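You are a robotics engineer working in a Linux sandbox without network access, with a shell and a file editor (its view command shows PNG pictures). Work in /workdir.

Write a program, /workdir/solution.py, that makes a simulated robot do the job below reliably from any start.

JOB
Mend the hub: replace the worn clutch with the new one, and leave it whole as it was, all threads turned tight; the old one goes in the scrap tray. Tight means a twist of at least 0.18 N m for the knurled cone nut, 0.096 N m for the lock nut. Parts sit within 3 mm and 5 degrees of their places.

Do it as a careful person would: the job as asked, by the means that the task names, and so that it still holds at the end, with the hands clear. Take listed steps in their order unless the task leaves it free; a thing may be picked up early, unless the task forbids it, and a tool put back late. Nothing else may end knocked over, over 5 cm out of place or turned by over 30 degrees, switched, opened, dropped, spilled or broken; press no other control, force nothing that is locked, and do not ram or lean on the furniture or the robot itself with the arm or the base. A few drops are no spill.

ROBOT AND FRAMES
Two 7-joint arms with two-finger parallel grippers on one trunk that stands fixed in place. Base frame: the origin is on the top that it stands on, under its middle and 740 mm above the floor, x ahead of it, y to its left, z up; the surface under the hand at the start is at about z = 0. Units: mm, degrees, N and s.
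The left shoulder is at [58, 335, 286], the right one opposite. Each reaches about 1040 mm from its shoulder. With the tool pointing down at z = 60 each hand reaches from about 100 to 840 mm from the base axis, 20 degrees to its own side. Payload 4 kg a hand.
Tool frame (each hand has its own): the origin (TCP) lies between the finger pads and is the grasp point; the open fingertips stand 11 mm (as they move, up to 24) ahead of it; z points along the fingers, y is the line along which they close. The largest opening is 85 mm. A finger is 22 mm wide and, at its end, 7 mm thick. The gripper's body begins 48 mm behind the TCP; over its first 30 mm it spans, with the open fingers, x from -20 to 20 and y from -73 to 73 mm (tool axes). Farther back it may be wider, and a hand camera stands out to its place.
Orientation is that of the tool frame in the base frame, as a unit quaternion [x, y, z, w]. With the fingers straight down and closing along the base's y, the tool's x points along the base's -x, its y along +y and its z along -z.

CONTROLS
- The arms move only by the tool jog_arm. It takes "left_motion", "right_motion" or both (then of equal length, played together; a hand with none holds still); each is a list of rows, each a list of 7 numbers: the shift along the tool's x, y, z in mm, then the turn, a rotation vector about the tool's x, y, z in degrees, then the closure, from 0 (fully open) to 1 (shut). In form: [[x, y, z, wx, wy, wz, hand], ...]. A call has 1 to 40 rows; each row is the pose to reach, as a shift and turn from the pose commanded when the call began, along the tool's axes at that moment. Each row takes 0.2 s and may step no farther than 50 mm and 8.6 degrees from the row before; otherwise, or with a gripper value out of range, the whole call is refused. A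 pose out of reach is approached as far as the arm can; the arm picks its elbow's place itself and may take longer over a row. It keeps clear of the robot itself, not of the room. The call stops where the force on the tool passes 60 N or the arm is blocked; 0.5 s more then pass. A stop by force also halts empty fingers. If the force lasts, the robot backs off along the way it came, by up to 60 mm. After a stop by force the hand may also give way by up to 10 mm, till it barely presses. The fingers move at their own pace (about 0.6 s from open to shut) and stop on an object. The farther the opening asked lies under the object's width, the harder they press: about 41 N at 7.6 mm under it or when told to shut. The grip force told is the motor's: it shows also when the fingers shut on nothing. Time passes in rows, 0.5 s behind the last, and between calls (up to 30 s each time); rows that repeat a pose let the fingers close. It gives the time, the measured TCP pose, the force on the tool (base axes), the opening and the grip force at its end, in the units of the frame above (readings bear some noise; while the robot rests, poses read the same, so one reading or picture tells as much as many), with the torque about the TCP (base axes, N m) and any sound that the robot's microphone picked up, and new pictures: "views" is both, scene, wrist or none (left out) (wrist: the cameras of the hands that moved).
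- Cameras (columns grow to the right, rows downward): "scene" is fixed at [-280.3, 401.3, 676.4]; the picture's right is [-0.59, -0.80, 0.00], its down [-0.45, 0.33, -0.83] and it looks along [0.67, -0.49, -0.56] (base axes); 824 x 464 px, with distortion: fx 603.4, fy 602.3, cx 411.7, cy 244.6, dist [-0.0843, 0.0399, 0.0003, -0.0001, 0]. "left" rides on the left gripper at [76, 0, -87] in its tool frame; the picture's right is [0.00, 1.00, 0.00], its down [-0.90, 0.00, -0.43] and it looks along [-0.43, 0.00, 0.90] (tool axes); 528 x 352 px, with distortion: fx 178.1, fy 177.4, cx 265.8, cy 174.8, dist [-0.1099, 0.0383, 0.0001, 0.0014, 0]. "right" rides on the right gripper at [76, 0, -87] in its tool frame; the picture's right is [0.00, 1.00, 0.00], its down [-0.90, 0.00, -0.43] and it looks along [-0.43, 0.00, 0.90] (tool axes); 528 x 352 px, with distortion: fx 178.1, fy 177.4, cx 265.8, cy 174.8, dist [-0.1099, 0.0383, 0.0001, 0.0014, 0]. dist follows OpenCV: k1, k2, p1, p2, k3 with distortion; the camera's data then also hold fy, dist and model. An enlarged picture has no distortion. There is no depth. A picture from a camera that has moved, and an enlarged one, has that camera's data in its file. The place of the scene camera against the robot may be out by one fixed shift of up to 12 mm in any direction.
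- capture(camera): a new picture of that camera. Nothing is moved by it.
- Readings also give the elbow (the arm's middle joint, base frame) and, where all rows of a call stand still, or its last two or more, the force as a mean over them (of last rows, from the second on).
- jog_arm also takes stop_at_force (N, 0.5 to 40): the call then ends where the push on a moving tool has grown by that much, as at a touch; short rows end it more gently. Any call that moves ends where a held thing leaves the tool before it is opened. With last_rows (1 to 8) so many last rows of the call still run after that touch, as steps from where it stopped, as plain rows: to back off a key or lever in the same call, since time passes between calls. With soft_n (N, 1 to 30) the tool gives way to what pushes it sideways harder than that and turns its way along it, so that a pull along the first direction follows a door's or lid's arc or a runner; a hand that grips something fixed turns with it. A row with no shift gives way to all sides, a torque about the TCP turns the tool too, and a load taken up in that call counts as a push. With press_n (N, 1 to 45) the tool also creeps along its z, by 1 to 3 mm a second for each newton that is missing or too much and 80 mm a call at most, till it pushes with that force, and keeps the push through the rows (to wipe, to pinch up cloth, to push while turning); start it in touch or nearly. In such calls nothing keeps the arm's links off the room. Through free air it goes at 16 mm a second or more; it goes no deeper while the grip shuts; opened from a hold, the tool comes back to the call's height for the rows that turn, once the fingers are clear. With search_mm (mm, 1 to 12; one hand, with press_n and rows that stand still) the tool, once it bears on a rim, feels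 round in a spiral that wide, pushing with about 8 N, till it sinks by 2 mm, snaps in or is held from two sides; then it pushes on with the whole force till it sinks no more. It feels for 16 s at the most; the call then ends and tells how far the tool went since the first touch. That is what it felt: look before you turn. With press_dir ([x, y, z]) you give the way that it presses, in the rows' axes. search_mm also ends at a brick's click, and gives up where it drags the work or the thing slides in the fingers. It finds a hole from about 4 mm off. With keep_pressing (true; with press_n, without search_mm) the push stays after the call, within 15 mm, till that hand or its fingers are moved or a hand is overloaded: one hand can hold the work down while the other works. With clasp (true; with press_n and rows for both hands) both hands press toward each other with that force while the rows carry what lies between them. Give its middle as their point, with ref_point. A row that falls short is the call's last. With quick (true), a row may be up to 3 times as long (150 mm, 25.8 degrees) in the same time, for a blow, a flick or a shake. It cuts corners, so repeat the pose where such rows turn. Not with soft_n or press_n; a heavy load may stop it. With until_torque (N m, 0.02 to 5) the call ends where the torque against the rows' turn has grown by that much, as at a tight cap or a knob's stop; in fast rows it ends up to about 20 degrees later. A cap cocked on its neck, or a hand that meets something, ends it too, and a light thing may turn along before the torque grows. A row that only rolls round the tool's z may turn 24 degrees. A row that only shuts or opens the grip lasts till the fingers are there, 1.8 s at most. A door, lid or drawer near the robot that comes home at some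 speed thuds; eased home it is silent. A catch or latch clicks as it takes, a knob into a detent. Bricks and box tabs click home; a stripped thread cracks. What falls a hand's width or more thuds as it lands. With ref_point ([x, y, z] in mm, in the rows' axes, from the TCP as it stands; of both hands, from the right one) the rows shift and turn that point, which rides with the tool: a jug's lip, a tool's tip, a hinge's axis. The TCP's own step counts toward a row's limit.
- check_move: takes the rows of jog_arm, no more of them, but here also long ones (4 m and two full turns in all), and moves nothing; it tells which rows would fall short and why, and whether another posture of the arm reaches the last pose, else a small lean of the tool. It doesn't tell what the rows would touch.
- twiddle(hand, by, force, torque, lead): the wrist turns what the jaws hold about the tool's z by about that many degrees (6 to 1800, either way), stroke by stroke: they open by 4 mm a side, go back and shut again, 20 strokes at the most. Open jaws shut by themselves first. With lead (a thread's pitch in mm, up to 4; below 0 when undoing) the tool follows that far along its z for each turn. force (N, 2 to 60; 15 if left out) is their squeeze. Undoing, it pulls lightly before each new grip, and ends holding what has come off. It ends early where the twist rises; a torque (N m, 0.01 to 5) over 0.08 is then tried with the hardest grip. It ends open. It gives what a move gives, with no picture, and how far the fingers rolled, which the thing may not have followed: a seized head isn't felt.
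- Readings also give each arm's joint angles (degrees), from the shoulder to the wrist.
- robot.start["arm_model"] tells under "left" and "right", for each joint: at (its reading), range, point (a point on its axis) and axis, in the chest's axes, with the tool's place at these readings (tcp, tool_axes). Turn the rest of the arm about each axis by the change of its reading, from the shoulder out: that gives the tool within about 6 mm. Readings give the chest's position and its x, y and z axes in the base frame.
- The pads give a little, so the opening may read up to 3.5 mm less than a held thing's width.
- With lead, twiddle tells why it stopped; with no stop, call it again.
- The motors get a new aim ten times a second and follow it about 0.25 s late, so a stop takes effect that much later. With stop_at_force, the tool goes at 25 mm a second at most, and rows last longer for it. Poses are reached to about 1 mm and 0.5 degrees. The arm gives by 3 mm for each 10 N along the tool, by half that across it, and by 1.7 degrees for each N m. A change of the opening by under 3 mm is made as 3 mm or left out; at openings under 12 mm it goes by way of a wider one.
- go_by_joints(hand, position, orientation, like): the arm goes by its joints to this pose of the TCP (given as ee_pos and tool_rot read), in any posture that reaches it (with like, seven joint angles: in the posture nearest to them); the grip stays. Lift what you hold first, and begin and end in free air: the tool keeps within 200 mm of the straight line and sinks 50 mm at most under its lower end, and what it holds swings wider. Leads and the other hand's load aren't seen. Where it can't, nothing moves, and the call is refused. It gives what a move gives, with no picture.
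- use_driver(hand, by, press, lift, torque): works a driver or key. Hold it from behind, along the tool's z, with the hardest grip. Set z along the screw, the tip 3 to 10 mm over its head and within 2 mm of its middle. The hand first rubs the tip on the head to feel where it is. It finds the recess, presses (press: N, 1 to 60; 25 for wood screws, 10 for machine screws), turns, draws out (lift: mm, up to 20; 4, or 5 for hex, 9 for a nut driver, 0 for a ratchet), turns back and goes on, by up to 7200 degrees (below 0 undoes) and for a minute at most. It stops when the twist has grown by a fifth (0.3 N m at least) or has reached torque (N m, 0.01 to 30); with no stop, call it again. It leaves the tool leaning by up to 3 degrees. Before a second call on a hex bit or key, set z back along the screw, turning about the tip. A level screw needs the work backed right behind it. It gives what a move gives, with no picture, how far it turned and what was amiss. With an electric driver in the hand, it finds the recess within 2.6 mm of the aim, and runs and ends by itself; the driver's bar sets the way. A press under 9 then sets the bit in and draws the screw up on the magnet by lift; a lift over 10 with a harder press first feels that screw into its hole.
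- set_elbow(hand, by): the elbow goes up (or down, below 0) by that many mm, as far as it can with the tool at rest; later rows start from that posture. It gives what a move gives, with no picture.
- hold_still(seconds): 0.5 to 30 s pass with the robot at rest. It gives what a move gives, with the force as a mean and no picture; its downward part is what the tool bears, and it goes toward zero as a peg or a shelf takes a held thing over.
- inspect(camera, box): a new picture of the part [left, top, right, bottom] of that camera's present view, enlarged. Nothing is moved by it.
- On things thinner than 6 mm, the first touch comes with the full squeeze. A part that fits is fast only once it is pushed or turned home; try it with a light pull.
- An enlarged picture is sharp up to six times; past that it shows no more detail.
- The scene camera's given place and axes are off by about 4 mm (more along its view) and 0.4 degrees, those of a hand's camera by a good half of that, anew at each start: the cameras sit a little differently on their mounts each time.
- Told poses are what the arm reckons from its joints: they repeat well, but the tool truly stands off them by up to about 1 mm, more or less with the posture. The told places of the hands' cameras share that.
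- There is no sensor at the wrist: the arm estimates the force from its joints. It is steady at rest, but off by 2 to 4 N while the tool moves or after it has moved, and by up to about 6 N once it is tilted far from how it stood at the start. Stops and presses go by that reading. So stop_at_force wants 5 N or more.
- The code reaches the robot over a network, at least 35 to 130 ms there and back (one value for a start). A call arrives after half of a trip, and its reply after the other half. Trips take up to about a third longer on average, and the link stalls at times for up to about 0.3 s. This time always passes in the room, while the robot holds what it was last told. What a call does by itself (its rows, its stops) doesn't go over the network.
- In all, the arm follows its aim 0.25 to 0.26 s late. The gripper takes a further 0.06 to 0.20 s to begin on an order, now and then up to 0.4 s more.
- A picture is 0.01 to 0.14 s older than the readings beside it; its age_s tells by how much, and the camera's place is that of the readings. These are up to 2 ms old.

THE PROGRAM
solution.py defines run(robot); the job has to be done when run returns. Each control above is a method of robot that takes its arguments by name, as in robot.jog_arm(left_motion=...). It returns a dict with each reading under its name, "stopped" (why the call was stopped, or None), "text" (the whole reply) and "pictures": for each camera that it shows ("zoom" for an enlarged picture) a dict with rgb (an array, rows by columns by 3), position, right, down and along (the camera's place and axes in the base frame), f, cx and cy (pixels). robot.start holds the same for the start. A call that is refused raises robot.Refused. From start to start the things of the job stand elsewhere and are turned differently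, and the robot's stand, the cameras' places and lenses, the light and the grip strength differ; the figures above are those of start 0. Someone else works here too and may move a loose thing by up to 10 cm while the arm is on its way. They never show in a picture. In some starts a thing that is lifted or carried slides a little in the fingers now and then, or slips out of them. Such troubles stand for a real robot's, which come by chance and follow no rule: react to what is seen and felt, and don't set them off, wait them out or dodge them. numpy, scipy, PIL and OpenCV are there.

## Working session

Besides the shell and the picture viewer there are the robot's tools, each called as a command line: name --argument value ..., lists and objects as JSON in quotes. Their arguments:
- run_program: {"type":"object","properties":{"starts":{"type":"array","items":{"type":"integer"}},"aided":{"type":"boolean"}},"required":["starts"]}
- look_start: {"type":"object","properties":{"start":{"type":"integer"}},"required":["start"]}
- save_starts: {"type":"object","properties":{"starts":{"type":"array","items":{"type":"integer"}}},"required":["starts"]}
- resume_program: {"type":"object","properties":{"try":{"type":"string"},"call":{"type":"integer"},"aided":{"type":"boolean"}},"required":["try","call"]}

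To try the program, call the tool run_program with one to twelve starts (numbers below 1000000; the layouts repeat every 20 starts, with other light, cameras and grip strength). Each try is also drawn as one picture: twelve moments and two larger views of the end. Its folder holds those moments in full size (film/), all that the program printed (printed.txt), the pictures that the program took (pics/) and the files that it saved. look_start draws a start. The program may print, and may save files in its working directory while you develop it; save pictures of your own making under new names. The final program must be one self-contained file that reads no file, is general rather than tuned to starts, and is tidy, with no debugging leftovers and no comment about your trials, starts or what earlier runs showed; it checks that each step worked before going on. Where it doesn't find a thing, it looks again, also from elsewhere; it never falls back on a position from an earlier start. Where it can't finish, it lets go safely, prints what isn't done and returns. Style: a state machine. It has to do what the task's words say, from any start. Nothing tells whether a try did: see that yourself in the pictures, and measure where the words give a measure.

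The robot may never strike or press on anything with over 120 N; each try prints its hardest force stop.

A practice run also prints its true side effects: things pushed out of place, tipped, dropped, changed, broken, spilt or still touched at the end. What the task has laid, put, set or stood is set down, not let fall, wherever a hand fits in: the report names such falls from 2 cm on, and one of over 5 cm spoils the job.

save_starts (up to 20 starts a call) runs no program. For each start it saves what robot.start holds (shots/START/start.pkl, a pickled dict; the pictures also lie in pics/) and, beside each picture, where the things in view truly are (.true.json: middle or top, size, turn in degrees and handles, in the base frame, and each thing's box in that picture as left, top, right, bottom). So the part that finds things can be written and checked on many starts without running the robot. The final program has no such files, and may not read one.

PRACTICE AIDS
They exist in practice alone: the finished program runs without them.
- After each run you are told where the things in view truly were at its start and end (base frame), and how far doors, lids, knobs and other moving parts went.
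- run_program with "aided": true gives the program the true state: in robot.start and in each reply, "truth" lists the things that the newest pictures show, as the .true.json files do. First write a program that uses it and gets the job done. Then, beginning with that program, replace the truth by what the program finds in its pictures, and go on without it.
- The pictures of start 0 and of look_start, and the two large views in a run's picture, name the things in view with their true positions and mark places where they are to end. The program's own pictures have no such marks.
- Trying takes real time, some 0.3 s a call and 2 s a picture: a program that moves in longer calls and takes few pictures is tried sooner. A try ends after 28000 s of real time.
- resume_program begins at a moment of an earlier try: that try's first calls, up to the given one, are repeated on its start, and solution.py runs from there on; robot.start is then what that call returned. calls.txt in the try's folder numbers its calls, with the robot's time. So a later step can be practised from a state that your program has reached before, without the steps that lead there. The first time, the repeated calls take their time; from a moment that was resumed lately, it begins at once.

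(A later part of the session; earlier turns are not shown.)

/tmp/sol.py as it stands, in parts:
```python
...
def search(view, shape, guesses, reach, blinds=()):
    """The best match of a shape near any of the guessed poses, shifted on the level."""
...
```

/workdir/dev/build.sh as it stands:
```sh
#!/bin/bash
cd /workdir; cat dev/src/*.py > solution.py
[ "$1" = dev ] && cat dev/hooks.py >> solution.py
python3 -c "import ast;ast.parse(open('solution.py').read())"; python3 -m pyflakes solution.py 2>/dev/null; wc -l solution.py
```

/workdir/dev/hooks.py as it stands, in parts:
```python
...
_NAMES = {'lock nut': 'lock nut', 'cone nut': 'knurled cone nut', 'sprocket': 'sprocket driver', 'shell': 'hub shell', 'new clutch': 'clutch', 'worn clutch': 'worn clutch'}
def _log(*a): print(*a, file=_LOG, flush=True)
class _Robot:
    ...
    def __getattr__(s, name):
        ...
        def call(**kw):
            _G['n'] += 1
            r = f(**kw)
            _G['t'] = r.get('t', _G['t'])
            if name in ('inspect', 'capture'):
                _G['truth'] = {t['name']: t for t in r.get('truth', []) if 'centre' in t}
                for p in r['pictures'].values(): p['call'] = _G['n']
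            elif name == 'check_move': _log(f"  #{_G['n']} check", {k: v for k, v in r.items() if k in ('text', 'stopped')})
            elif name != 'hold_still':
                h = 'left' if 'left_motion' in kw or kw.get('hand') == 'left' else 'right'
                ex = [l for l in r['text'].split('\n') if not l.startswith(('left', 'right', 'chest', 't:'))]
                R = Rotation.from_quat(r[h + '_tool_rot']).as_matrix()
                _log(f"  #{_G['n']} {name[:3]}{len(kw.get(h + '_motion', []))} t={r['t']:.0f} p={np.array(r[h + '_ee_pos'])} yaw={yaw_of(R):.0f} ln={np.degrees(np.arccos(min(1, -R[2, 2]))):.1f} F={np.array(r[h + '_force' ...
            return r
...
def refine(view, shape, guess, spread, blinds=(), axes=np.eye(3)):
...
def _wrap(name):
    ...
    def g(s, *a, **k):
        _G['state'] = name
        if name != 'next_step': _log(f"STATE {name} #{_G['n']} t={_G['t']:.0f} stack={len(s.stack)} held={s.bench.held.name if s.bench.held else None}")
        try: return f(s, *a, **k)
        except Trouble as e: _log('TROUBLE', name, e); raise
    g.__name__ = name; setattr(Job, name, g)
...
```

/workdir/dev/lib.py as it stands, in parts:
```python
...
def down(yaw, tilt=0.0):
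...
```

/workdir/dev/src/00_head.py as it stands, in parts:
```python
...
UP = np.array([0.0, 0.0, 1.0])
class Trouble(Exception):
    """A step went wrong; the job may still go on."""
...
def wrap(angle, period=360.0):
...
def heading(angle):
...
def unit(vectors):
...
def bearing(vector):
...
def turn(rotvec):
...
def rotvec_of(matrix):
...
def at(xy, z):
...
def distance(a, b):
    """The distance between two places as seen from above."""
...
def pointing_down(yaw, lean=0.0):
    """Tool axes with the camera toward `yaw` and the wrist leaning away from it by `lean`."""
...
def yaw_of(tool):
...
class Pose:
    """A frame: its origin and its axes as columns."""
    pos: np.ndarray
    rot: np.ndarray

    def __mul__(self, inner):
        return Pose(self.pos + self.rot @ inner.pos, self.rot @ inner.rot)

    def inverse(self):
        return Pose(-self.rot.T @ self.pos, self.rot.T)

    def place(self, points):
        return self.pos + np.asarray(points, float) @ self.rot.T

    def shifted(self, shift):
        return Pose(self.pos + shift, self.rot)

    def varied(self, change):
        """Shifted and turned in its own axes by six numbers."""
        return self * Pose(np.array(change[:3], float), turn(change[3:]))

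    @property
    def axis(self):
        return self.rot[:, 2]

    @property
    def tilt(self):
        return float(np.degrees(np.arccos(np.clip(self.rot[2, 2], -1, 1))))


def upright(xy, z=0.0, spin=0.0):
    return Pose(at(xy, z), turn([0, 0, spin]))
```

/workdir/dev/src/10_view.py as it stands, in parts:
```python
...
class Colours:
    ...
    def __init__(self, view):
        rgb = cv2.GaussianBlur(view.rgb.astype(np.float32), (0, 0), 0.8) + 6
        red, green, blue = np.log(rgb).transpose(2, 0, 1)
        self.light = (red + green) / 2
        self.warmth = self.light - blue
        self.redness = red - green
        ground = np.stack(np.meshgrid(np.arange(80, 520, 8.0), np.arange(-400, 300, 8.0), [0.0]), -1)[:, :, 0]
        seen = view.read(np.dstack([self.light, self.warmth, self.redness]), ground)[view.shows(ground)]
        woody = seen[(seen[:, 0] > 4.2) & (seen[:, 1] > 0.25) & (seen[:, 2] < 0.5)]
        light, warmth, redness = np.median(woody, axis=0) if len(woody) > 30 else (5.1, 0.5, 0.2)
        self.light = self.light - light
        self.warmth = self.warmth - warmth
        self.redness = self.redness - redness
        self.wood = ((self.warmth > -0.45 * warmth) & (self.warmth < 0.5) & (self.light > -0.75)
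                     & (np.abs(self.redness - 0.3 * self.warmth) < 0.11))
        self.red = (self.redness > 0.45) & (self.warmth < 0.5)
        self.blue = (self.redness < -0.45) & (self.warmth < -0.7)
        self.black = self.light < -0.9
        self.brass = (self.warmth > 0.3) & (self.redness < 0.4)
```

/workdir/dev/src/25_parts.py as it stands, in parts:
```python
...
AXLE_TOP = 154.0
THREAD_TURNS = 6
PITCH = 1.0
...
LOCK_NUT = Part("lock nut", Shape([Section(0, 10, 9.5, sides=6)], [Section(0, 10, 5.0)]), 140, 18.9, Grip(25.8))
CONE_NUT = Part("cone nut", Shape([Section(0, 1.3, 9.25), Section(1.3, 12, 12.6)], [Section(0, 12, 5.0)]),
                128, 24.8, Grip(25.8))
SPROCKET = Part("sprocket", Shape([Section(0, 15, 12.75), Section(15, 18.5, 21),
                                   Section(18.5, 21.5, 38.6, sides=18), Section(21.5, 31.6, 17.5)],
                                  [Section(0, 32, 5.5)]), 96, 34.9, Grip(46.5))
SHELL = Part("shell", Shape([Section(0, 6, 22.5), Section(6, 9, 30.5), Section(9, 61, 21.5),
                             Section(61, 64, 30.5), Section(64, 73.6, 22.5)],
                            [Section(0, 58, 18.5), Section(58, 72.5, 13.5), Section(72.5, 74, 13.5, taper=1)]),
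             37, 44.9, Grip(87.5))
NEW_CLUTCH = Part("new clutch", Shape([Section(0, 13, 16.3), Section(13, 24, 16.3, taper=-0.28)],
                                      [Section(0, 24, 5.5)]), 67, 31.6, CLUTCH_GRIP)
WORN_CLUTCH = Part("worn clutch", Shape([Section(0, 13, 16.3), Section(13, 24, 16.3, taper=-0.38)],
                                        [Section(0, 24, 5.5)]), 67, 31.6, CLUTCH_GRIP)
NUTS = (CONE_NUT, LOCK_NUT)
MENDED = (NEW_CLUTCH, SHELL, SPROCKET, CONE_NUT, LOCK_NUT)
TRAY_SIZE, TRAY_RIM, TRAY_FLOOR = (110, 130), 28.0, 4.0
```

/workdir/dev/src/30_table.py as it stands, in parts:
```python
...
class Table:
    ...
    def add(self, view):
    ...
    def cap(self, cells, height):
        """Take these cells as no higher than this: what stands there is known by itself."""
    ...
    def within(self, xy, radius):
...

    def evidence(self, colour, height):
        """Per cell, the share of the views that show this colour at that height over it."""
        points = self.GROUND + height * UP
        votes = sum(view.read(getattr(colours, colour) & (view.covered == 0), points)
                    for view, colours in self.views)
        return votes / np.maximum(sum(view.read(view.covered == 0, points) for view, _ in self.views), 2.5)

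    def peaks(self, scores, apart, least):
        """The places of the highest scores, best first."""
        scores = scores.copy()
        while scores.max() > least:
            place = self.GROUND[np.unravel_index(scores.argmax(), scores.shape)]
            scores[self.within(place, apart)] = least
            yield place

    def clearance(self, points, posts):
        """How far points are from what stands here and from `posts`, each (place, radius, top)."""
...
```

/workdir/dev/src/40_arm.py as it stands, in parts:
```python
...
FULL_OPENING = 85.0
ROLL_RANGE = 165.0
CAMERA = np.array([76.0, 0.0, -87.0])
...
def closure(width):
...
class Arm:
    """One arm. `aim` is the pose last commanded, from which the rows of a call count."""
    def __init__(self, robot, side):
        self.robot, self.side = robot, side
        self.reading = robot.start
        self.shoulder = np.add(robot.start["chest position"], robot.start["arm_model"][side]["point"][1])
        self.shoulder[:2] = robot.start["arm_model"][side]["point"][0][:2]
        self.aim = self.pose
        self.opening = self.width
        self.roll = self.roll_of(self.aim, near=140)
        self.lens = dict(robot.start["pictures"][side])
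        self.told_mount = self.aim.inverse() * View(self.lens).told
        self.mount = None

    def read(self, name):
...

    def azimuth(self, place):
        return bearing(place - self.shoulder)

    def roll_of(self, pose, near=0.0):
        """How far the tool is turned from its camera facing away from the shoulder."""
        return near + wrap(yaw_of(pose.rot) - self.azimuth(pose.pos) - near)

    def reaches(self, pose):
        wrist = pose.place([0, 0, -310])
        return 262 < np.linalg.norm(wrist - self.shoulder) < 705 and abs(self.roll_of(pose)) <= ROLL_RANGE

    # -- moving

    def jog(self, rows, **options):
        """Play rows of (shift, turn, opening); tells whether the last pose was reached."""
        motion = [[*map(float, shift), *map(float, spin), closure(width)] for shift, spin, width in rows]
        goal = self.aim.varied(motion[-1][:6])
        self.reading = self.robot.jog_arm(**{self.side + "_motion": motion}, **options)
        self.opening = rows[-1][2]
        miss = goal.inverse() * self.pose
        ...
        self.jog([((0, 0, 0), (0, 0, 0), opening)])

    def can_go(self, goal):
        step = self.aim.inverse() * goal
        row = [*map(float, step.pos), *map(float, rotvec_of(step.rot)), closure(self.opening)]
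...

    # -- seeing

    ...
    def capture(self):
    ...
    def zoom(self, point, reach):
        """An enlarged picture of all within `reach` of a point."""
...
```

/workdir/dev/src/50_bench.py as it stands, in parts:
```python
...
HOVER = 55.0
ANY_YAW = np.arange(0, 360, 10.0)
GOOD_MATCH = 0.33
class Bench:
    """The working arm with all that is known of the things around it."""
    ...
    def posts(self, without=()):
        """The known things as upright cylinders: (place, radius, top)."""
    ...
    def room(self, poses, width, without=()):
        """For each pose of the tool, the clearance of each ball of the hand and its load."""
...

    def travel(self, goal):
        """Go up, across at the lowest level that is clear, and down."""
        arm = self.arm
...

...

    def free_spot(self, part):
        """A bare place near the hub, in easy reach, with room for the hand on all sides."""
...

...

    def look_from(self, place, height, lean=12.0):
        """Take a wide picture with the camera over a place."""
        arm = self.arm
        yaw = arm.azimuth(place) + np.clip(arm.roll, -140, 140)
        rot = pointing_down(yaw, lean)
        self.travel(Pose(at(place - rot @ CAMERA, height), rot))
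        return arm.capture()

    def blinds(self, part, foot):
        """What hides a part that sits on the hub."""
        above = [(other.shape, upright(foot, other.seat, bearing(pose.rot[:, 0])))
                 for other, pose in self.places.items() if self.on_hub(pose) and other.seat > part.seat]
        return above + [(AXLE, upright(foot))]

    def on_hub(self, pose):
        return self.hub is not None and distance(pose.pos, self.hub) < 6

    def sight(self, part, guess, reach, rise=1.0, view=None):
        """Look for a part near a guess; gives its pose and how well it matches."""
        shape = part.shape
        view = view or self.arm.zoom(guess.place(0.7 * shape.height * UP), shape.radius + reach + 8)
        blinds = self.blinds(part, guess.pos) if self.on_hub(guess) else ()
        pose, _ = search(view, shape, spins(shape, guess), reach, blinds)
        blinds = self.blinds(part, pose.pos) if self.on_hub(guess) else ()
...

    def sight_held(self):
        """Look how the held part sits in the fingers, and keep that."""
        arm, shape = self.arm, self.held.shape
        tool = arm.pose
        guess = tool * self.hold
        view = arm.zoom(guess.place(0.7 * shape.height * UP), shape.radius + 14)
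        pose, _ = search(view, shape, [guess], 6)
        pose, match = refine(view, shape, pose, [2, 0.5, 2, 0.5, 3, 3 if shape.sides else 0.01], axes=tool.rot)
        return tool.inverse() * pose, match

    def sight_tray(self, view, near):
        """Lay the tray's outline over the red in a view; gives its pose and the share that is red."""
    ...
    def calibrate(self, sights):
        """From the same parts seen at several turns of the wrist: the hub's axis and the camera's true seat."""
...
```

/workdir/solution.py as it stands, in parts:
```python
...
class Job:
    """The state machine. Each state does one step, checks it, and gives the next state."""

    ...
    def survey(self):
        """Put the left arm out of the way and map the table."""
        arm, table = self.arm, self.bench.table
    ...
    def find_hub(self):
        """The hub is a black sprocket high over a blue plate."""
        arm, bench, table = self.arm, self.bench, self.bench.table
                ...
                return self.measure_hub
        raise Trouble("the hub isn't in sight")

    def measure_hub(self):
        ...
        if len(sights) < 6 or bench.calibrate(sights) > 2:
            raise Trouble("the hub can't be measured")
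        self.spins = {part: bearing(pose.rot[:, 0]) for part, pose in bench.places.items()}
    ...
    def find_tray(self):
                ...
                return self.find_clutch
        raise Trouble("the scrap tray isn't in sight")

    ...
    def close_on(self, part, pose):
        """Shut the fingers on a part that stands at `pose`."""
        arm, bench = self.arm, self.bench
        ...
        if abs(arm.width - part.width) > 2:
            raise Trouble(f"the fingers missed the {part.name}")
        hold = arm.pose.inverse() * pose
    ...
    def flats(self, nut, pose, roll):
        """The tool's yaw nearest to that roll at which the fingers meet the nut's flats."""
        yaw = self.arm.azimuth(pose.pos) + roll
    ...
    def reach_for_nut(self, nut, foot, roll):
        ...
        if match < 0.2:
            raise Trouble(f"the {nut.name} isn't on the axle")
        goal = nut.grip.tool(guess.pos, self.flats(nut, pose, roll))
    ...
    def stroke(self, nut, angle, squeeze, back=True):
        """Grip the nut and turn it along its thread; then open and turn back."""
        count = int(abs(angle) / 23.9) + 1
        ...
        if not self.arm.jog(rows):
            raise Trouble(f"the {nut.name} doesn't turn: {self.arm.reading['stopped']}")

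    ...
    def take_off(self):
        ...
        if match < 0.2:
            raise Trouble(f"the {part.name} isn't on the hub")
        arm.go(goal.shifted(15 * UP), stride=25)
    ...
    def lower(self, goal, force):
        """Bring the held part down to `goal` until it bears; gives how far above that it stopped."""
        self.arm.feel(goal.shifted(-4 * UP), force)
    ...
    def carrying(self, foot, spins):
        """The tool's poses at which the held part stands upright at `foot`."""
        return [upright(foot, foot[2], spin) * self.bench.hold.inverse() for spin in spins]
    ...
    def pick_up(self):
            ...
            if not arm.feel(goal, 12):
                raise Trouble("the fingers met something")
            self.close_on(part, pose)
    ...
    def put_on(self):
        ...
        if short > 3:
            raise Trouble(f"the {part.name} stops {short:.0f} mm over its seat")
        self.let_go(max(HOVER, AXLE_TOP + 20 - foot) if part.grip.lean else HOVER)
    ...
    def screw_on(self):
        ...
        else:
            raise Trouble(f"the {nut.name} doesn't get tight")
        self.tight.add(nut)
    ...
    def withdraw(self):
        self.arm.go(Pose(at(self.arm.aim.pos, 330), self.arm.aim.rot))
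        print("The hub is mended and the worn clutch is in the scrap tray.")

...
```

```bash
cd /workdir
python3 - <<'E'
s=open('dev/src/40_arm.py').read()
a=s.index('    # -- moving'); b=s.index('    # -- seeing')
s=s[:a]+'''    @property
    def holds(self):
        return self.read("grip_force") > 4 and self.width > self.opening + 2

    # -- moving

    def motion(self, rows):
        return {self.side + "_motion": [[*map(float, shift), *map(float, spin), closure(opening)]
                                        for shift, spin, opening in rows]}

    def jog(self, rows, **options):
        """Play rows of (shift, turn, opening); tells whether the last pose was reached."""
        start, (shift, spin, self.opening) = self.aim, rows[-1]
        goal = start.varied([*shift, *spin])
        self.reading = self.robot.jog_arm(**self.motion(rows), **options)
        pose, stopped = self.pose, self.reading["stopped"] or ""
        miss = goal.inverse() * pose
        arrived = not stopped and np.linalg.norm(miss.pos) < 5 and np.linalg.norm(rotvec_of(miss.rot)) < 3
        if "on the row's line" in stopped:
            along = unit(goal.pos - start.pos)
            self.aim = Pose(start.pos + along * (along @ (pose.pos - start.pos)), goal.rot)
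        else:
            self.aim = goal if arrived else pose
        self.roll = self.roll_of(self.aim)
        if self.loaded and not self.holds:
            raise Trouble("the part has left the fingers")
        return arrived

    def rows_to(self, poses):
        """Rows for poses that follow one another; the turn may grow past half a circle."""
        rows, last = [], np.zeros(3)
        for pose in poses:
            step = self.aim.inverse() * pose
            spin = rotvec_of(step.rot)
            last = min((spin, spin - 360 * unit(spin)), key=lambda other: np.linalg.norm(other - last))
            rows.append((step.pos, last, self.opening))
        return rows

    def way(self, start, goal, stride, swivel=8.2):
        """Poses from `start` to `goal`; the tool turns the way that its wrist has room for."""
        swing = self.azimuth(goal.pos) + self.roll_of(goal) - self.azimuth(start.pos) - self.roll_of(start)
        rest = rotvec_of((turn(swing * UP) @ start.rot).T @ goal.rot)
        length, angle = np.linalg.norm(goal.pos - start.pos), abs(swing) + np.linalg.norm(rest)
        count = int(max(length / stride, angle / swivel)) + 1
        return [Pose(start.pos + share * (goal.pos - start.pos),
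                     turn(share * swing * UP) @ start.rot @ turn(share * rest))
                for share in np.arange(1, count + 1) / count]

    def can_pass(self, corners):
        legs = zip([self.aim, *corners], corners)
        poses = [pose for start, goal in legs for pose in self.way(start, goal, 400, 45)]
        return "fall short" not in self.robot.check_move(**self.motion(self.rows_to(poses)))["text"]

    def move(self, goal, stride=40.0, **options):
        """Go straight to `goal`; tells whether it got there."""
        poses = self.way(self.aim, goal, stride)
        count = 40 if np.allclose(self.aim.rot, goal.rot, atol=0.1) else 18
        return all(self.jog(self.rows_to(poses[k:k + count]), **options) for k in range(0, len(poses), count))

    def go(self, goal, stride=40.0):
        if not self.move(goal, stride):
            raise Trouble(f"the {self.side} arm stopped short: {self.reading['stopped'] or 'no room'}")

    def feel(self, goal, force):
        """Go to `goal` slowly, but stop at a touch; tells whether it got there."""
        return self.move(goal, stride=5, stop_at_force=force)

    def rest(self):
        self.reading = self.robot.hold_still(seconds=0.5)

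    def swing(self, place, roll, joints):
        """Go by the joints to an upright posture: the elbow high, the tool straight down."""
        goal = Pose(place, pointing_down(self.azimuth(place) + roll))
        self.reading = self.robot.go_by_joints(hand=self.side, position=place.tolist(), like=joints,
                                               orientation=Rotation.from_matrix(goal.rot).as_quat().tolist())
        self.aim = goal if np.linalg.norm(self.pose.pos - place) < 3 else self.pose
        self.roll = self.roll_of(self.aim)

    def spin(self, angle):
        """Turn about the tool's z; clockwise from above is positive."""
        count = int(abs(angle) / 23.9) + 1
        if not self.jog([((0, 0, 0), (0, 0, angle * (k + 1) / count), self.opening) for k in range(count)]):
            raise Trouble("the wrist can't turn")

    def fingers(self, opening):
        if abs(opening - self.opening) > 0.5:
            self.jog([((0, 0, 0), (0, 0, 0), opening)])

'''+s[b:]
s=s.replace('''    def roll_of(self, pose, near=0.0):
        """How far the tool is turned from its camera facing away from the shoulder."""
        return near + wrap(yaw_of(pose.rot) - self.azimuth(pose.pos) - near)
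''','''    def roll_of(self, pose):
        """How far the tool is turned from its camera facing away from the shoulder."""
        roll = wrap(yaw_of(pose.rot) - self.azimuth(pose.pos))
        return roll if abs(roll) <= ROLL_RANGE + 1 else self.roll + wrap(roll - self.roll)
''')
s=s.replace('''        self.roll = self.roll_of(self.aim, near=140)
''','''        self.loaded = False
        self.roll = self.read("joint angles")[6] * (1 if side == "right" else -1)
        self.roll += wrap(self.roll_of(self.aim) - self.roll)
''')
s=s.replace("ROLL_RANGE = 165.0","ROLL_RANGE = 155.0")
s=s.replace('''    def reaches(self, pose):
        wrist = pose.place([0, 0, -310])
        return 262 < np.linalg.norm(wrist - self.shoulder) < 705 and abs(self.roll_of(pose)) <= ROLL_RANGE

    @property
    def holds(self):
        return self.read("grip_force") > 4 and self.width > self.opening + 2
''','''    def reaches(self, pose):
        wrist = pose.place([0, 0, -310])
        return 262 < np.linalg.norm(wrist - self.shoulder) < 705 and abs(self.roll_of(pose)) <= ROLL_RANGE
''')
s=s.replace('''    def azimuth(self, place):''','''    @property
    def holds(self):
        return self.read("grip_force") > 4 and self.width > self.opening + 2

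    def azimuth(self, place):''')
open('dev/src/40_arm.py','w').write(s)

s=open('dev/src/10_view.py').read()
s=s.replace('''        self.brass = (self.warmth > 0.3) & (self.redness < 0.4)
''','''        self.brass = (self.warmth > 0.3) & (self.redness < 0.4)
        around = np.log(cv2.medianBlur(view.rgb, 41).astype(np.float32) + 6)
        self.odd = np.minimum(np.linalg.norm(np.log(rgb) - around, axis=2) / 0.6, 1)
''')
open('dev/src/10_view.py','w').write(s)

s=open('dev/src/30_table.py').read()
a=s.index('    def evidence('); b=s.index('    def peaks(')
s=s[:a]+'''    def evidence(self, colour, height, since=0):
        """Per cell, the share of the views that show this colour at that height over it."""
        points, views = self.GROUND + height * UP, self.views[since:]
        votes = sum(view.read(getattr(colours, colour) * (view.covered == 0), points) for view, colours in views)
        return votes / np.maximum(sum(view.read(view.covered == 0, points) for view, _ in views), 2.5)

'''+s[b:]
open('dev/src/30_table.py','w').write(s)

s=open('dev/src/50_bench.py').read()
a=s.index('    def travel('); b=s.index('    def free_spot(')
s=s[:a]+'''    def route(self, goal):
        """The corners of a way up, across at the lowest level that is clear, and down."""
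        arm = self.arm
        lowest = max(arm.aim.pos[2], goal.pos[2])
        for level in np.arange(lowest, max(lowest + 1, 470), 25):
            start, end = (Pose(at(pose.pos, level), pose.rot) for pose in (arm.aim, goal))
            if self.room([start] + arm.way(start, end, 20), arm.opening).min() > 18:
                break
        return [start, end, goal]

    def travel(self, goal):
        arm = self.arm
        for pose in self.route(goal):
            if np.linalg.norm(pose.pos - arm.aim.pos) > 0.2 or not np.allclose(pose.rot, arm.aim.rot, atol=0.002):
                arm.go(pose)

    def choose(self, ranked, height):
        """The first of the ranked poses that the arm can really take by way of that height over it."""
        for _, pose in ranked[:24]:
            if self.arm.can_pass(self.route(pose.shifted(height * UP)) + [pose]):
                return pose
        return None

    def hover(self, ranked, height=HOVER):
        """Go over the best of the ranked poses, and give that pose."""
        pose = self.choose(ranked, height)
        if pose is None:
            raise Trouble("the hand can't get there")
        self.travel(pose.shifted(height * UP))
        return pose

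'''+s[b:]
a=s.index('    def look_from('); b=s.index('    def blinds(')
s=s[:a]+'''    def look_from(self, place, height, lean=12.0):
        """Put the camera over a place, with the TCP at that height or more, and add its picture to the map."""
        for level in (height, height + 60, height + 120):
            rots = [pointing_down(yaw, lean) for yaw in ANY_YAW[::2]]
            ranked = self.ranked([Pose(at(place - rot @ CAMERA, level), rot) for rot in rots], self.arm.opening)
            pose = self.choose([entry for entry in ranked if entry[0] > 10][:8], 0)
            if pose is not None:
                self.travel(pose)
                view = self.arm.capture()
                self.table.add(view)
                return view
        return None

    def odd_spots(self, part, since=0):
        """Places where the map's views agree on a small thing that isn't known."""
        table = self.table
        odd = table.evidence("odd", min(part.shape.height, 30) * 0.8, since)
        scores = ndimage.gaussian_filter(odd, part.shape.radius / 22) - 0.7 * ndimage.median_filter(odd, 9)
        known = [(place, radius, 60) for place, radius, top in self.posts([part, "tray"]) if top != 38]
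        scores *= (table.clearance(table.GROUND + 45 * UP, known) > 8) & table.within(self.hub, 480)
        return list(table.peaks(scores, 45, 0.15))

'''+s[b:]
a=s.index('    def sight_held('); b=s.index('    def sight_tray(')
s=s[:a]+'''    def sight_held(self):
        """Look how the held part sits in the fingers."""
        arm, shape = self.arm, self.held.shape
        tool = arm.pose
        guess = tool * self.hold
        view = arm.zoom(guess.place(0.7 * shape.height * UP), shape.radius + 14)
        pose, _ = search(view, shape, [guess], 8)
        pose, match = refine(view, shape, pose, [2, 0.5, 2, 0.5, 3, 3 if shape.sides else 0.01], axes=tool.rot)
        return tool.inverse() * pose, match

'''+s[b:]
open('dev/src/50_bench.py','w').write(s)
E
cat > dev/src/60_job.py <<'E'
# ---------------------------------------------------------------- the job

STROKE = 240.0
THREAD = THREAD_TURNS * 360.0
SURVEY = ((250, -300), (250, -80), (250, 140), (130, 50))
PATIENCE = 8


class Job:
    """The state machine. Each state does one step, checks it, and gives the next state."""

    def __init__(self, robot):
        self.robot = robot
        self.arm = Arm(robot, "right")
        self.bench = Bench(self.arm)
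        self.stack = [WORN_CLUTCH, SHELL, SPROCKET, CONE_NUT, LOCK_NUT]
        self.undone = {CONE_NUT: 0.0, LOCK_NUT: 0.0}
        self.tight = set(NUTS)
        self.scrapped = False
        self.missing = None
        self.spins = {}
        self.troubles = 0

    def run(self):
        state = self.survey
        while state:
            try:
                state = state()
            except (Trouble, self.robot.Refused) as trouble:
                print(f"{state.__name__}: {trouble}")
                self.troubles += 1
                state = self.recover if self.troubles <= PATIENCE else None

    def next_step(self):
        bench, top = self.bench, self.stack[-1] if self.stack else None
        if self.arm.mount is None:
            return self.find_hub
        if bench.tray is None:
            return self.find_tray
        if self.missing:
            return self.search_for
        if bench.held is WORN_CLUTCH:
            return self.scrap
        if bench.held:
            return self.put_on if self.scrapped else self.set_down
        if WORN_CLUTCH in self.stack:
            return self.unscrew if top in NUTS else self.take_off
        if top in NUTS and top not in self.tight:
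            return self.screw_on
        if len(self.stack) < len(MENDED):
            return self.pick_up
        return self.withdraw

    # -- finding things

    def survey(self):
        """Put the left arm out of the way and map the table."""
        arm, table = self.arm, self.bench.table
        left = Arm(self.robot, "left")
        for each in (left, arm):
            table.add(each.view(each.lens))
        left.go(Pose(at(left.aim.pos, 460), left.aim.rot))
        left.swing(at(left.shoulder + 400 * heading(60), 460), -140, [-60, 10, 0, 80, 0, 90, 140])
        arm.go(Pose(at(arm.aim.pos, 430), arm.aim.rot))
        for place in SURVEY:
            rot = pointing_down(min(180, arm.azimuth(at(place, 0)) + 145) if place[0] > 200 else 90, 12)
            arm.move(Pose(at(at(place, 0) - rot @ CAMERA, 430), rot))
            table.add(arm.capture())
        return self.next_step

    def find_hub(self):
        """The hub is a black sprocket high over a blue plate."""
        arm, bench, table = self.arm, self.bench, self.bench.table
        blue = table.evidence("blue", 10)
        scores = (ndimage.uniform_filter(table.evidence("black", 117), 7)
                  * np.minimum(ndimage.uniform_filter(blue, 13) / 0.04, 1))
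        for place in list(table.peaks(scores, 70, 0.12))[:3]:
            bench.travel(Pose(at(place, 320), pointing_down(arm.azimuth(place) - 120)))
            table.add(arm.capture())
            pose, match = bench.sight(SPROCKET, upright(place, SPROCKET.seat), 35)
            if match > 0.25:
                bench.hub = at(pose.pos, 0)
                bench.places = {part: upright(pose.pos, part.seat) for part in self.stack}
                plate = table.GROUND[(blue > 0.4) & table.within(bench.hub, 90)] - bench.hub
                along = np.linalg.svd(plate, full_matrices=False)[2][0]
                bench.brake_arm = [bench.hub + k * along for k in (-90, -60, -30, 30, 60, 90)]
                table.cap(table.within(bench.hub, 85), 20)
                return self.measure_hub
        raise Trouble("the hub isn't in sight")

    def measure_hub(self):
        arm, bench = self.arm, self.bench
        sights = []
        for height, roll in ((270, -120), (195, -120), (195, 0), (195, 120)):
            arm.spin(arm.roll - roll)
            arm.go(Pose(at(bench.hub, height), pointing_down(arm.azimuth(bench.hub) + roll)))
            arm.rest()
            view = arm.zoom(at(bench.hub, 125), 48)
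            for part in (LOCK_NUT, SPROCKET):
                pose, match = bench.sight(part, bench.places[part], 9, rise=2, view=view)
                if match > GOOD_MATCH:
                    sights.append((view, part, pose))
                    bench.places[part] = pose
        if len(sights) < 6 or bench.calibrate(sights) > 2:
            arm.mount = None
            raise Trouble("the hub can't be measured")
        self.spins = {part: pose.spin for part, pose in bench.places.items()}
        bench.places = {part: upright(bench.hub, part.seat, self.spins[part]) for part in self.stack}
        self.missing = NEW_CLUTCH, None
        return self.next_step

    def find_tray(self):
        bench, table = self.bench, self.bench.table
        red = table.evidence("red", 14)
        for place in list(table.peaks(ndimage.uniform_filter(red, 9), 120, 0.2))[:3]:
            view = bench.look_from(place, 300)
            pose, share = bench.sight_tray(view, place) if view else (None, 0)
            if share > 0.5:
                bench.tray = pose
                table.cap(ndimage.binary_dilation(red > 0.3, iterations=2) & table.within(place, 110), 0)
                return self.next_step
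        raise Trouble("the scrap tray isn't in sight")

    def search_for(self):
        """Find a part whose place isn't known: back on the axle, near where it was last, or anywhere."""
        bench, (part, near) = self.bench, self.missing
        if near is not None and distance(near, bench.hub) < 30 and self.is_seated(part):
            self.stack.append(part)
            self.missing = None
            return self.next_step
        around = [] if near is None else [near + 80 * heading(angle) for angle in (0, 120, 240)]
        for lookouts in (around, [at(place, 0) for place in SURVEY]):
            since = len(bench.table.views) if lookouts else 0
            for place in lookouts:
                bench.look_from(place, 300)
            for place in bench.odd_spots(part, since)[:6]:
                if bench.look_from(place, 170):
                    pose, match = bench.sight(part, upright(place), 25)
                    if match > GOOD_MATCH:
                        bench.places[part] = pose
                        bench.table.cap(bench.table.within(pose.pos, 25) & (bench.table.heights < 50), 0)
                        self.missing = None
                        return self.next_step
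        raise Trouble(f"the {part.name} isn't in sight")

    def resting(self, part):
        """Where a part's foot is on the hub; a nut stands as high as it is undone."""
        return at(self.bench.hub, part.seat + self.undone.get(part, 0) / 360 * PITCH)

    def is_seated(self, part):
        arm, bench = self.arm, self.bench
        guess = upright(bench.hub, self.resting(part)[2], self.spins.get(part, 0))
        arm.fingers(FULL_OPENING)
        bench.travel(Pose(at(bench.hub, 200), pointing_down(arm.azimuth(bench.hub) + np.clip(arm.roll, -120, 120))))
        arm.rest()
        pose, match = bench.sight(part, guess, 3, rise=3)
        if match > 0.25:
            bench.places[part] = Pose(guess.pos, pose.rot)
        return match > 0.25

    # -- handling

    def close_on(self, part, pose):
        """Shut the fingers on a part that stands at `pose`."""
        arm, bench = self.arm, self.bench
        arm.fingers(part.width - 9)
        if abs(arm.width - part.width) > 2:
            raise Trouble(f"the fingers missed the {part.name}")
        hold = arm.pose.inverse() * pose
        middle = hold.place(part.shape.height / 2 * UP)
        bench.held, bench.hold, arm.loaded = part, hold.shifted([0, -middle[1], 0]), True
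        del bench.places[part]
        if part in self.stack:
            self.stack.remove(part)
        bench.sight_held()

    def let_go(self, pose, rise=HOVER):
        """Open the fingers on a part that now stands at `pose`, and draw the hand up."""
        arm, bench = self.arm, self.bench
        part, bench.held, arm.loaded = bench.held, None, False
        bench.places[part] = pose
        if bench.on_hub(pose):
            self.stack.append(part)
        arm.fingers(part.width + 14)
        arm.go(arm.aim.shifted(rise * UP))
        arm.rest()

    def lift(self, height):
        """Lift the held part until its foot is at that height; tells whether it came freely."""
        arm, bench = self.arm, self.bench
        return arm.feel(arm.aim.shifted((height - (arm.aim * bench.hold).pos[2]) * UP), 20)

    def lower(self, goal, force):
        """Bring the held part down to `goal` until it bears; gives how far above that it stopped."""
        self.arm.feel(goal.shifted(-4 * UP), force)
        return self.arm.pose.pos[2] - goal.pos[2]

    def carrying(self, foot, spins):
        """The tool's poses at which the held part stands upright at `foot`."""
        return [upright(foot, foot[2], spin) * self.bench.hold.inverse() for spin in spins]

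    def flats(self, nut, pose, roll):
        """The tool's yaw nearest to that roll at which the fingers meet the nut's flats."""
        yaw = self.arm.azimuth(pose.pos) + roll
        return yaw + wrap(pose.spin + 90 - yaw, 60) if nut.shape.sides else yaw

    def reach_for_nut(self, nut, roll):
        arm, bench = self.arm, self.bench
        arm.fingers(nut.width + 14)
        guess = Pose(self.resting(nut), bench.places[nut].rot)
        bench.travel(nut.grip.tool(guess.pos, self.flats(nut, guess, roll)).shifted(40 * UP))
        arm.rest()
        pose, match = bench.sight(nut, guess, 3)
        if match < 0.2:
            raise Trouble(f"the {nut.name} isn't on the axle")
        arm.go(nut.grip.tool(guess.pos, self.flats(nut, pose, roll)), stride=15)

    def stroke(self, nut, angle, squeeze, back=True):
        """Grip the nut and turn it along its thread; then open and turn back."""
        angles = np.linspace(0, angle, int(abs(angle) / 23.9) + 2)
        rows = [((0, 0, PITCH * a / 360), (0, 0, a), nut.width - squeeze) for a in angles]
        if back:
            rows += [(rows[-1][0], (0, 0, a), nut.width + 10) for a in angles[::-1]]
        if not self.arm.jog(rows):
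            raise Trouble(f"the {nut.name} doesn't turn: {self.arm.reading['stopped']}")
        self.undone[nut] = np.clip(self.undone[nut] - angle, 0, THREAD)

    def unscrew(self):
        arm, bench, nut = self.arm, self.bench, self.stack[-1]
        self.reach_for_nut(nut, -STROKE / 2)
        self.tight.discard(nut)
        while self.undone[nut] < THREAD:
            self.stroke(nut, -STROKE, 9)
        self.stroke(nut, -STROKE / 2, 9, back=False)
        pose = upright(bench.hub, self.resting(nut)[2], yaw_of(arm.pose.rot) + 90)
        self.close_on(nut, pose)
        if not self.lift(AXLE_TOP + 12):
            self.let_go(pose)
            self.undone[nut] -= 2 * STROKE
            raise Trouble(f"the {nut.name} is still on its thread")
        return self.next_step

    def take_off(self):
        arm, bench, part = self.arm, self.bench, self.stack[-1]
        pose = bench.places[part]
        arm.fingers(part.width + 16)
        tools = [part.grip.tool(pose.pos, yaw) for yaw in ANY_YAW]
        height = AXLE_TOP + 20 - part.seat if part.grip.lean else HOVER
        goal = bench.hover(bench.ranked(tools, arm.opening, ["hub", *self.stack]), height)
        arm.rest()
        _, match = bench.sight(part, pose, 4)
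        if match < 0.2:
            raise Trouble(f"the {part.name} isn't on the hub")
        arm.go(goal, stride=15)
        arm.rest()
        self.close_on(part, pose)
        if not self.lift(AXLE_TOP + 12):
            raise Trouble(f"the {part.name} doesn't lift")
        return self.next_step

    def set_down(self):
        bench, part = self.bench, self.bench.held
        spot = bench.free_spot(part)
        goal = bench.hover(bench.ranked(self.carrying(spot, ANY_YAW), part.width + 16), 30)
        self.arm.rest()
        bench.sight_held()
        self.lower(goal, 8)
        self.let_go(upright(spot, 0, (goal * bench.hold).spin))
        bench.places[part], _ = bench.sight(part, bench.places[part], 12)
        return self.next_step

    def scrap(self):
        arm, bench = self.arm, self.bench
        for _ in range(4):
            aimed = at(bench.tray.pos, TRAY_FLOOR)
            goal = bench.hover(bench.ranked(self.carrying(aimed, ANY_YAW), WORN_CLUTCH.width + 16, ["tray"]), 90)
            bench.tray, share = bench.sight_tray(arm.capture(), aimed)
            if distance(bench.tray.pos, aimed) < 12:
                break
        bench.sight_held()
        self.lower(goal, 8)
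        self.let_go(upright(aimed, TRAY_FLOOR), 90)
        bench.sight(WORN_CLUTCH, upright(aimed, TRAY_FLOOR), 12)
        self.scrapped = True
        return self.next_step

    def pick_up(self):
        arm, bench = self.arm, self.bench
        part = MENDED[len(self.stack)] if self.scrapped else WORN_CLUTCH
        arm.fingers(part.width + 20)
        guess = upright(bench.places[part].pos, 0, bench.places[part].spin)
        yaws = guess.spin + 90 + np.arange(0, 360, 60) if part is LOCK_NUT else ANY_YAW
        goal = bench.hover(bench.ranked([part.grip.tool(guess.pos, yaw) for yaw in yaws], arm.opening, [part]))
        arm.rest()
        pose, match = bench.sight(part, guess, 14)
        if match < GOOD_MATCH:
            self.missing = part, bench.places.pop(part).pos
            raise Trouble(f"the {part.name} isn't where it was")
        pose = upright(pose.pos, 0, pose.spin)
        goal = part.grip.tool(pose.pos, self.flats(part, pose, arm.roll) if part is LOCK_NUT else yaw_of(goal.rot))
        arm.go(goal.shifted(28 * UP))
        if not arm.feel(goal, 12):
            raise Trouble("the fingers met something")
        arm.rest()
        self.close_on(part, pose)
        self.lift(25)
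        return self.next_step

    def put_on(self):
        arm, bench, part = self.arm, self.bench, self.bench.held
        foot = self.resting(part)
        spins = self.spins.get(part, 0) + np.arange(0, 360, 20)
        over = (AXLE_TOP + 5 - foot[2]) * UP
        goal = bench.hover(bench.ranked(self.carrying(foot, spins), part.width + 16, ["hub", *self.stack]), over[2] + 10)
        arm.rest()
        spin = (goal * bench.hold).spin
        hold, match = bench.sight_held()
        if match > 0.25 and np.linalg.norm(hold.place(part.shape.height * UP) - bench.hold.place(part.shape.height * UP)) > 2.5:
            bench.hold = hold
        goal = self.carrying(foot, [spin])[0]
        arm.go(goal.shifted(over))
        short = self.lower(goal, 10)
        if short > 3:
            raise Trouble(f"the {part.name} stops {short:.0f} mm over its seat")
        self.let_go(upright(foot, foot[2], spin), AXLE_TOP + 20 - part.seat if part.grip.lean else HOVER)
        bench.sight(part, bench.places[part], 4, rise=3)
        return self.next_step

    def screw_on(self):
        arm, bench, nut = self.arm, self.bench, self.stack[-1]
        squeeze = 6 if nut is LOCK_NUT else 9
        self.reach_for_nut(nut, STROKE / 2)
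        while self.undone[nut] > 100:
            self.stroke(nut, min(STROKE, self.undone[nut] - 60), squeeze)
        arm.fingers(nut.width - squeeze)
        widths = []
        for _ in range(20):
            arm.jog([((0, 0, PITCH * 10 / 360), (0, 0, 10), arm.opening)] * 2)
            widths.append(arm.width)
            if widths[-1] > min(widths) + 0.5:
                break
        else:
            raise Trouble(f"the {nut.name} doesn't get tight")
        self.tight.add(nut)
        self.undone[nut] = 0.0
        arm.fingers(nut.width + 14)
        arm.go(arm.aim.shifted(40 * UP))
        arm.rest()
        bench.places[nut], _ = bench.sight(nut, upright(bench.hub, nut.seat), 3, rise=3)
        return self.next_step

    def recover(self):
        """After a trouble: note a part that is gone from the fingers, and get the hand clear."""
        arm, bench = self.arm, self.bench
        arm.rest()
        if bench.held and not arm.holds:
            self.missing = bench.held, (arm.pose * bench.hold).pos
            bench.held, arm.loaded = None, False
        if bench.held:
            self.lift(AXLE_TOP + 15)
        else:
            arm.fingers(min(arm.width + 14, FULL_OPENING))
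            arm.go(Pose(at(arm.aim.pos, max(arm.aim.pos[2], 210)), arm.aim.rot), stride=20)
        return self.next_step

    def withdraw(self):
        self.arm.go(Pose(at(self.arm.aim.pos, 330), self.arm.aim.rot))
        print("The hub is mended and the worn clutch is in the scrap tray.")


def run(robot):
    Job(robot).run()
E
python3 - <<'E'
s=open('dev/src/00_head.py').read()
s=s.replace('''    @property
    def tilt(self):''','''    @property
    def spin(self):
        return bearing(self.rot[:, 0])

    @property
    def tilt(self):''')
open('dev/src/00_head.py','w').write(s)
s=open('dev/src/50_bench.py').read()
s=s.replace("bearing(pose.rot[:, 0])","pose.spin")
open('dev/src/50_bench.py','w').write(s)
s=open('dev/hooks.py').read()
s=s.replace("""elif name == 'check_move': _log(f"  #{_G['n']} check", {k: v for k, v in r.items() if k in ('text', 'stopped')})""","""elif name == 'check_move':
                if 'every row' not in r['text']: _log(f"  #{_G['n']} check", r['text'][27:200])""")
s=s.replace("""r['stopped'] or '', ' | '.join(ex)[:300])""","""' | '.join(ex).replace('(right hand)', '').replace('the force on the tool changed by as much as was asked; the commanded pose now lies on the row', 'TOUCH ').replace("'s line, as far along as the tool got", '')[:300])""")
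s=s.replace("""        except Trouble as e: _log('TROUBLE', name, e); raise""","""        except (Trouble, s.robot.Refused) as e:
            _log('TROUBLE', name, e)
            if 'truth' in s.robot.start:
                s.robot.hold_still(seconds=1.0); T = {}
                for cam in ('scene', 'right'): s.robot.capture(camera=cam); T.update(_G['truth'])
                _log('  TRUTH', '; '.join(f"{k} {np.array(T[v]['centre'])} {T[v].get('tilt')}" for k, v in _NAMES.items() if v in T))
            raise""")
open('dev/hooks.py','w').write(s)
E
dev/build.sh dev
```

```text
1331 solution.py
```

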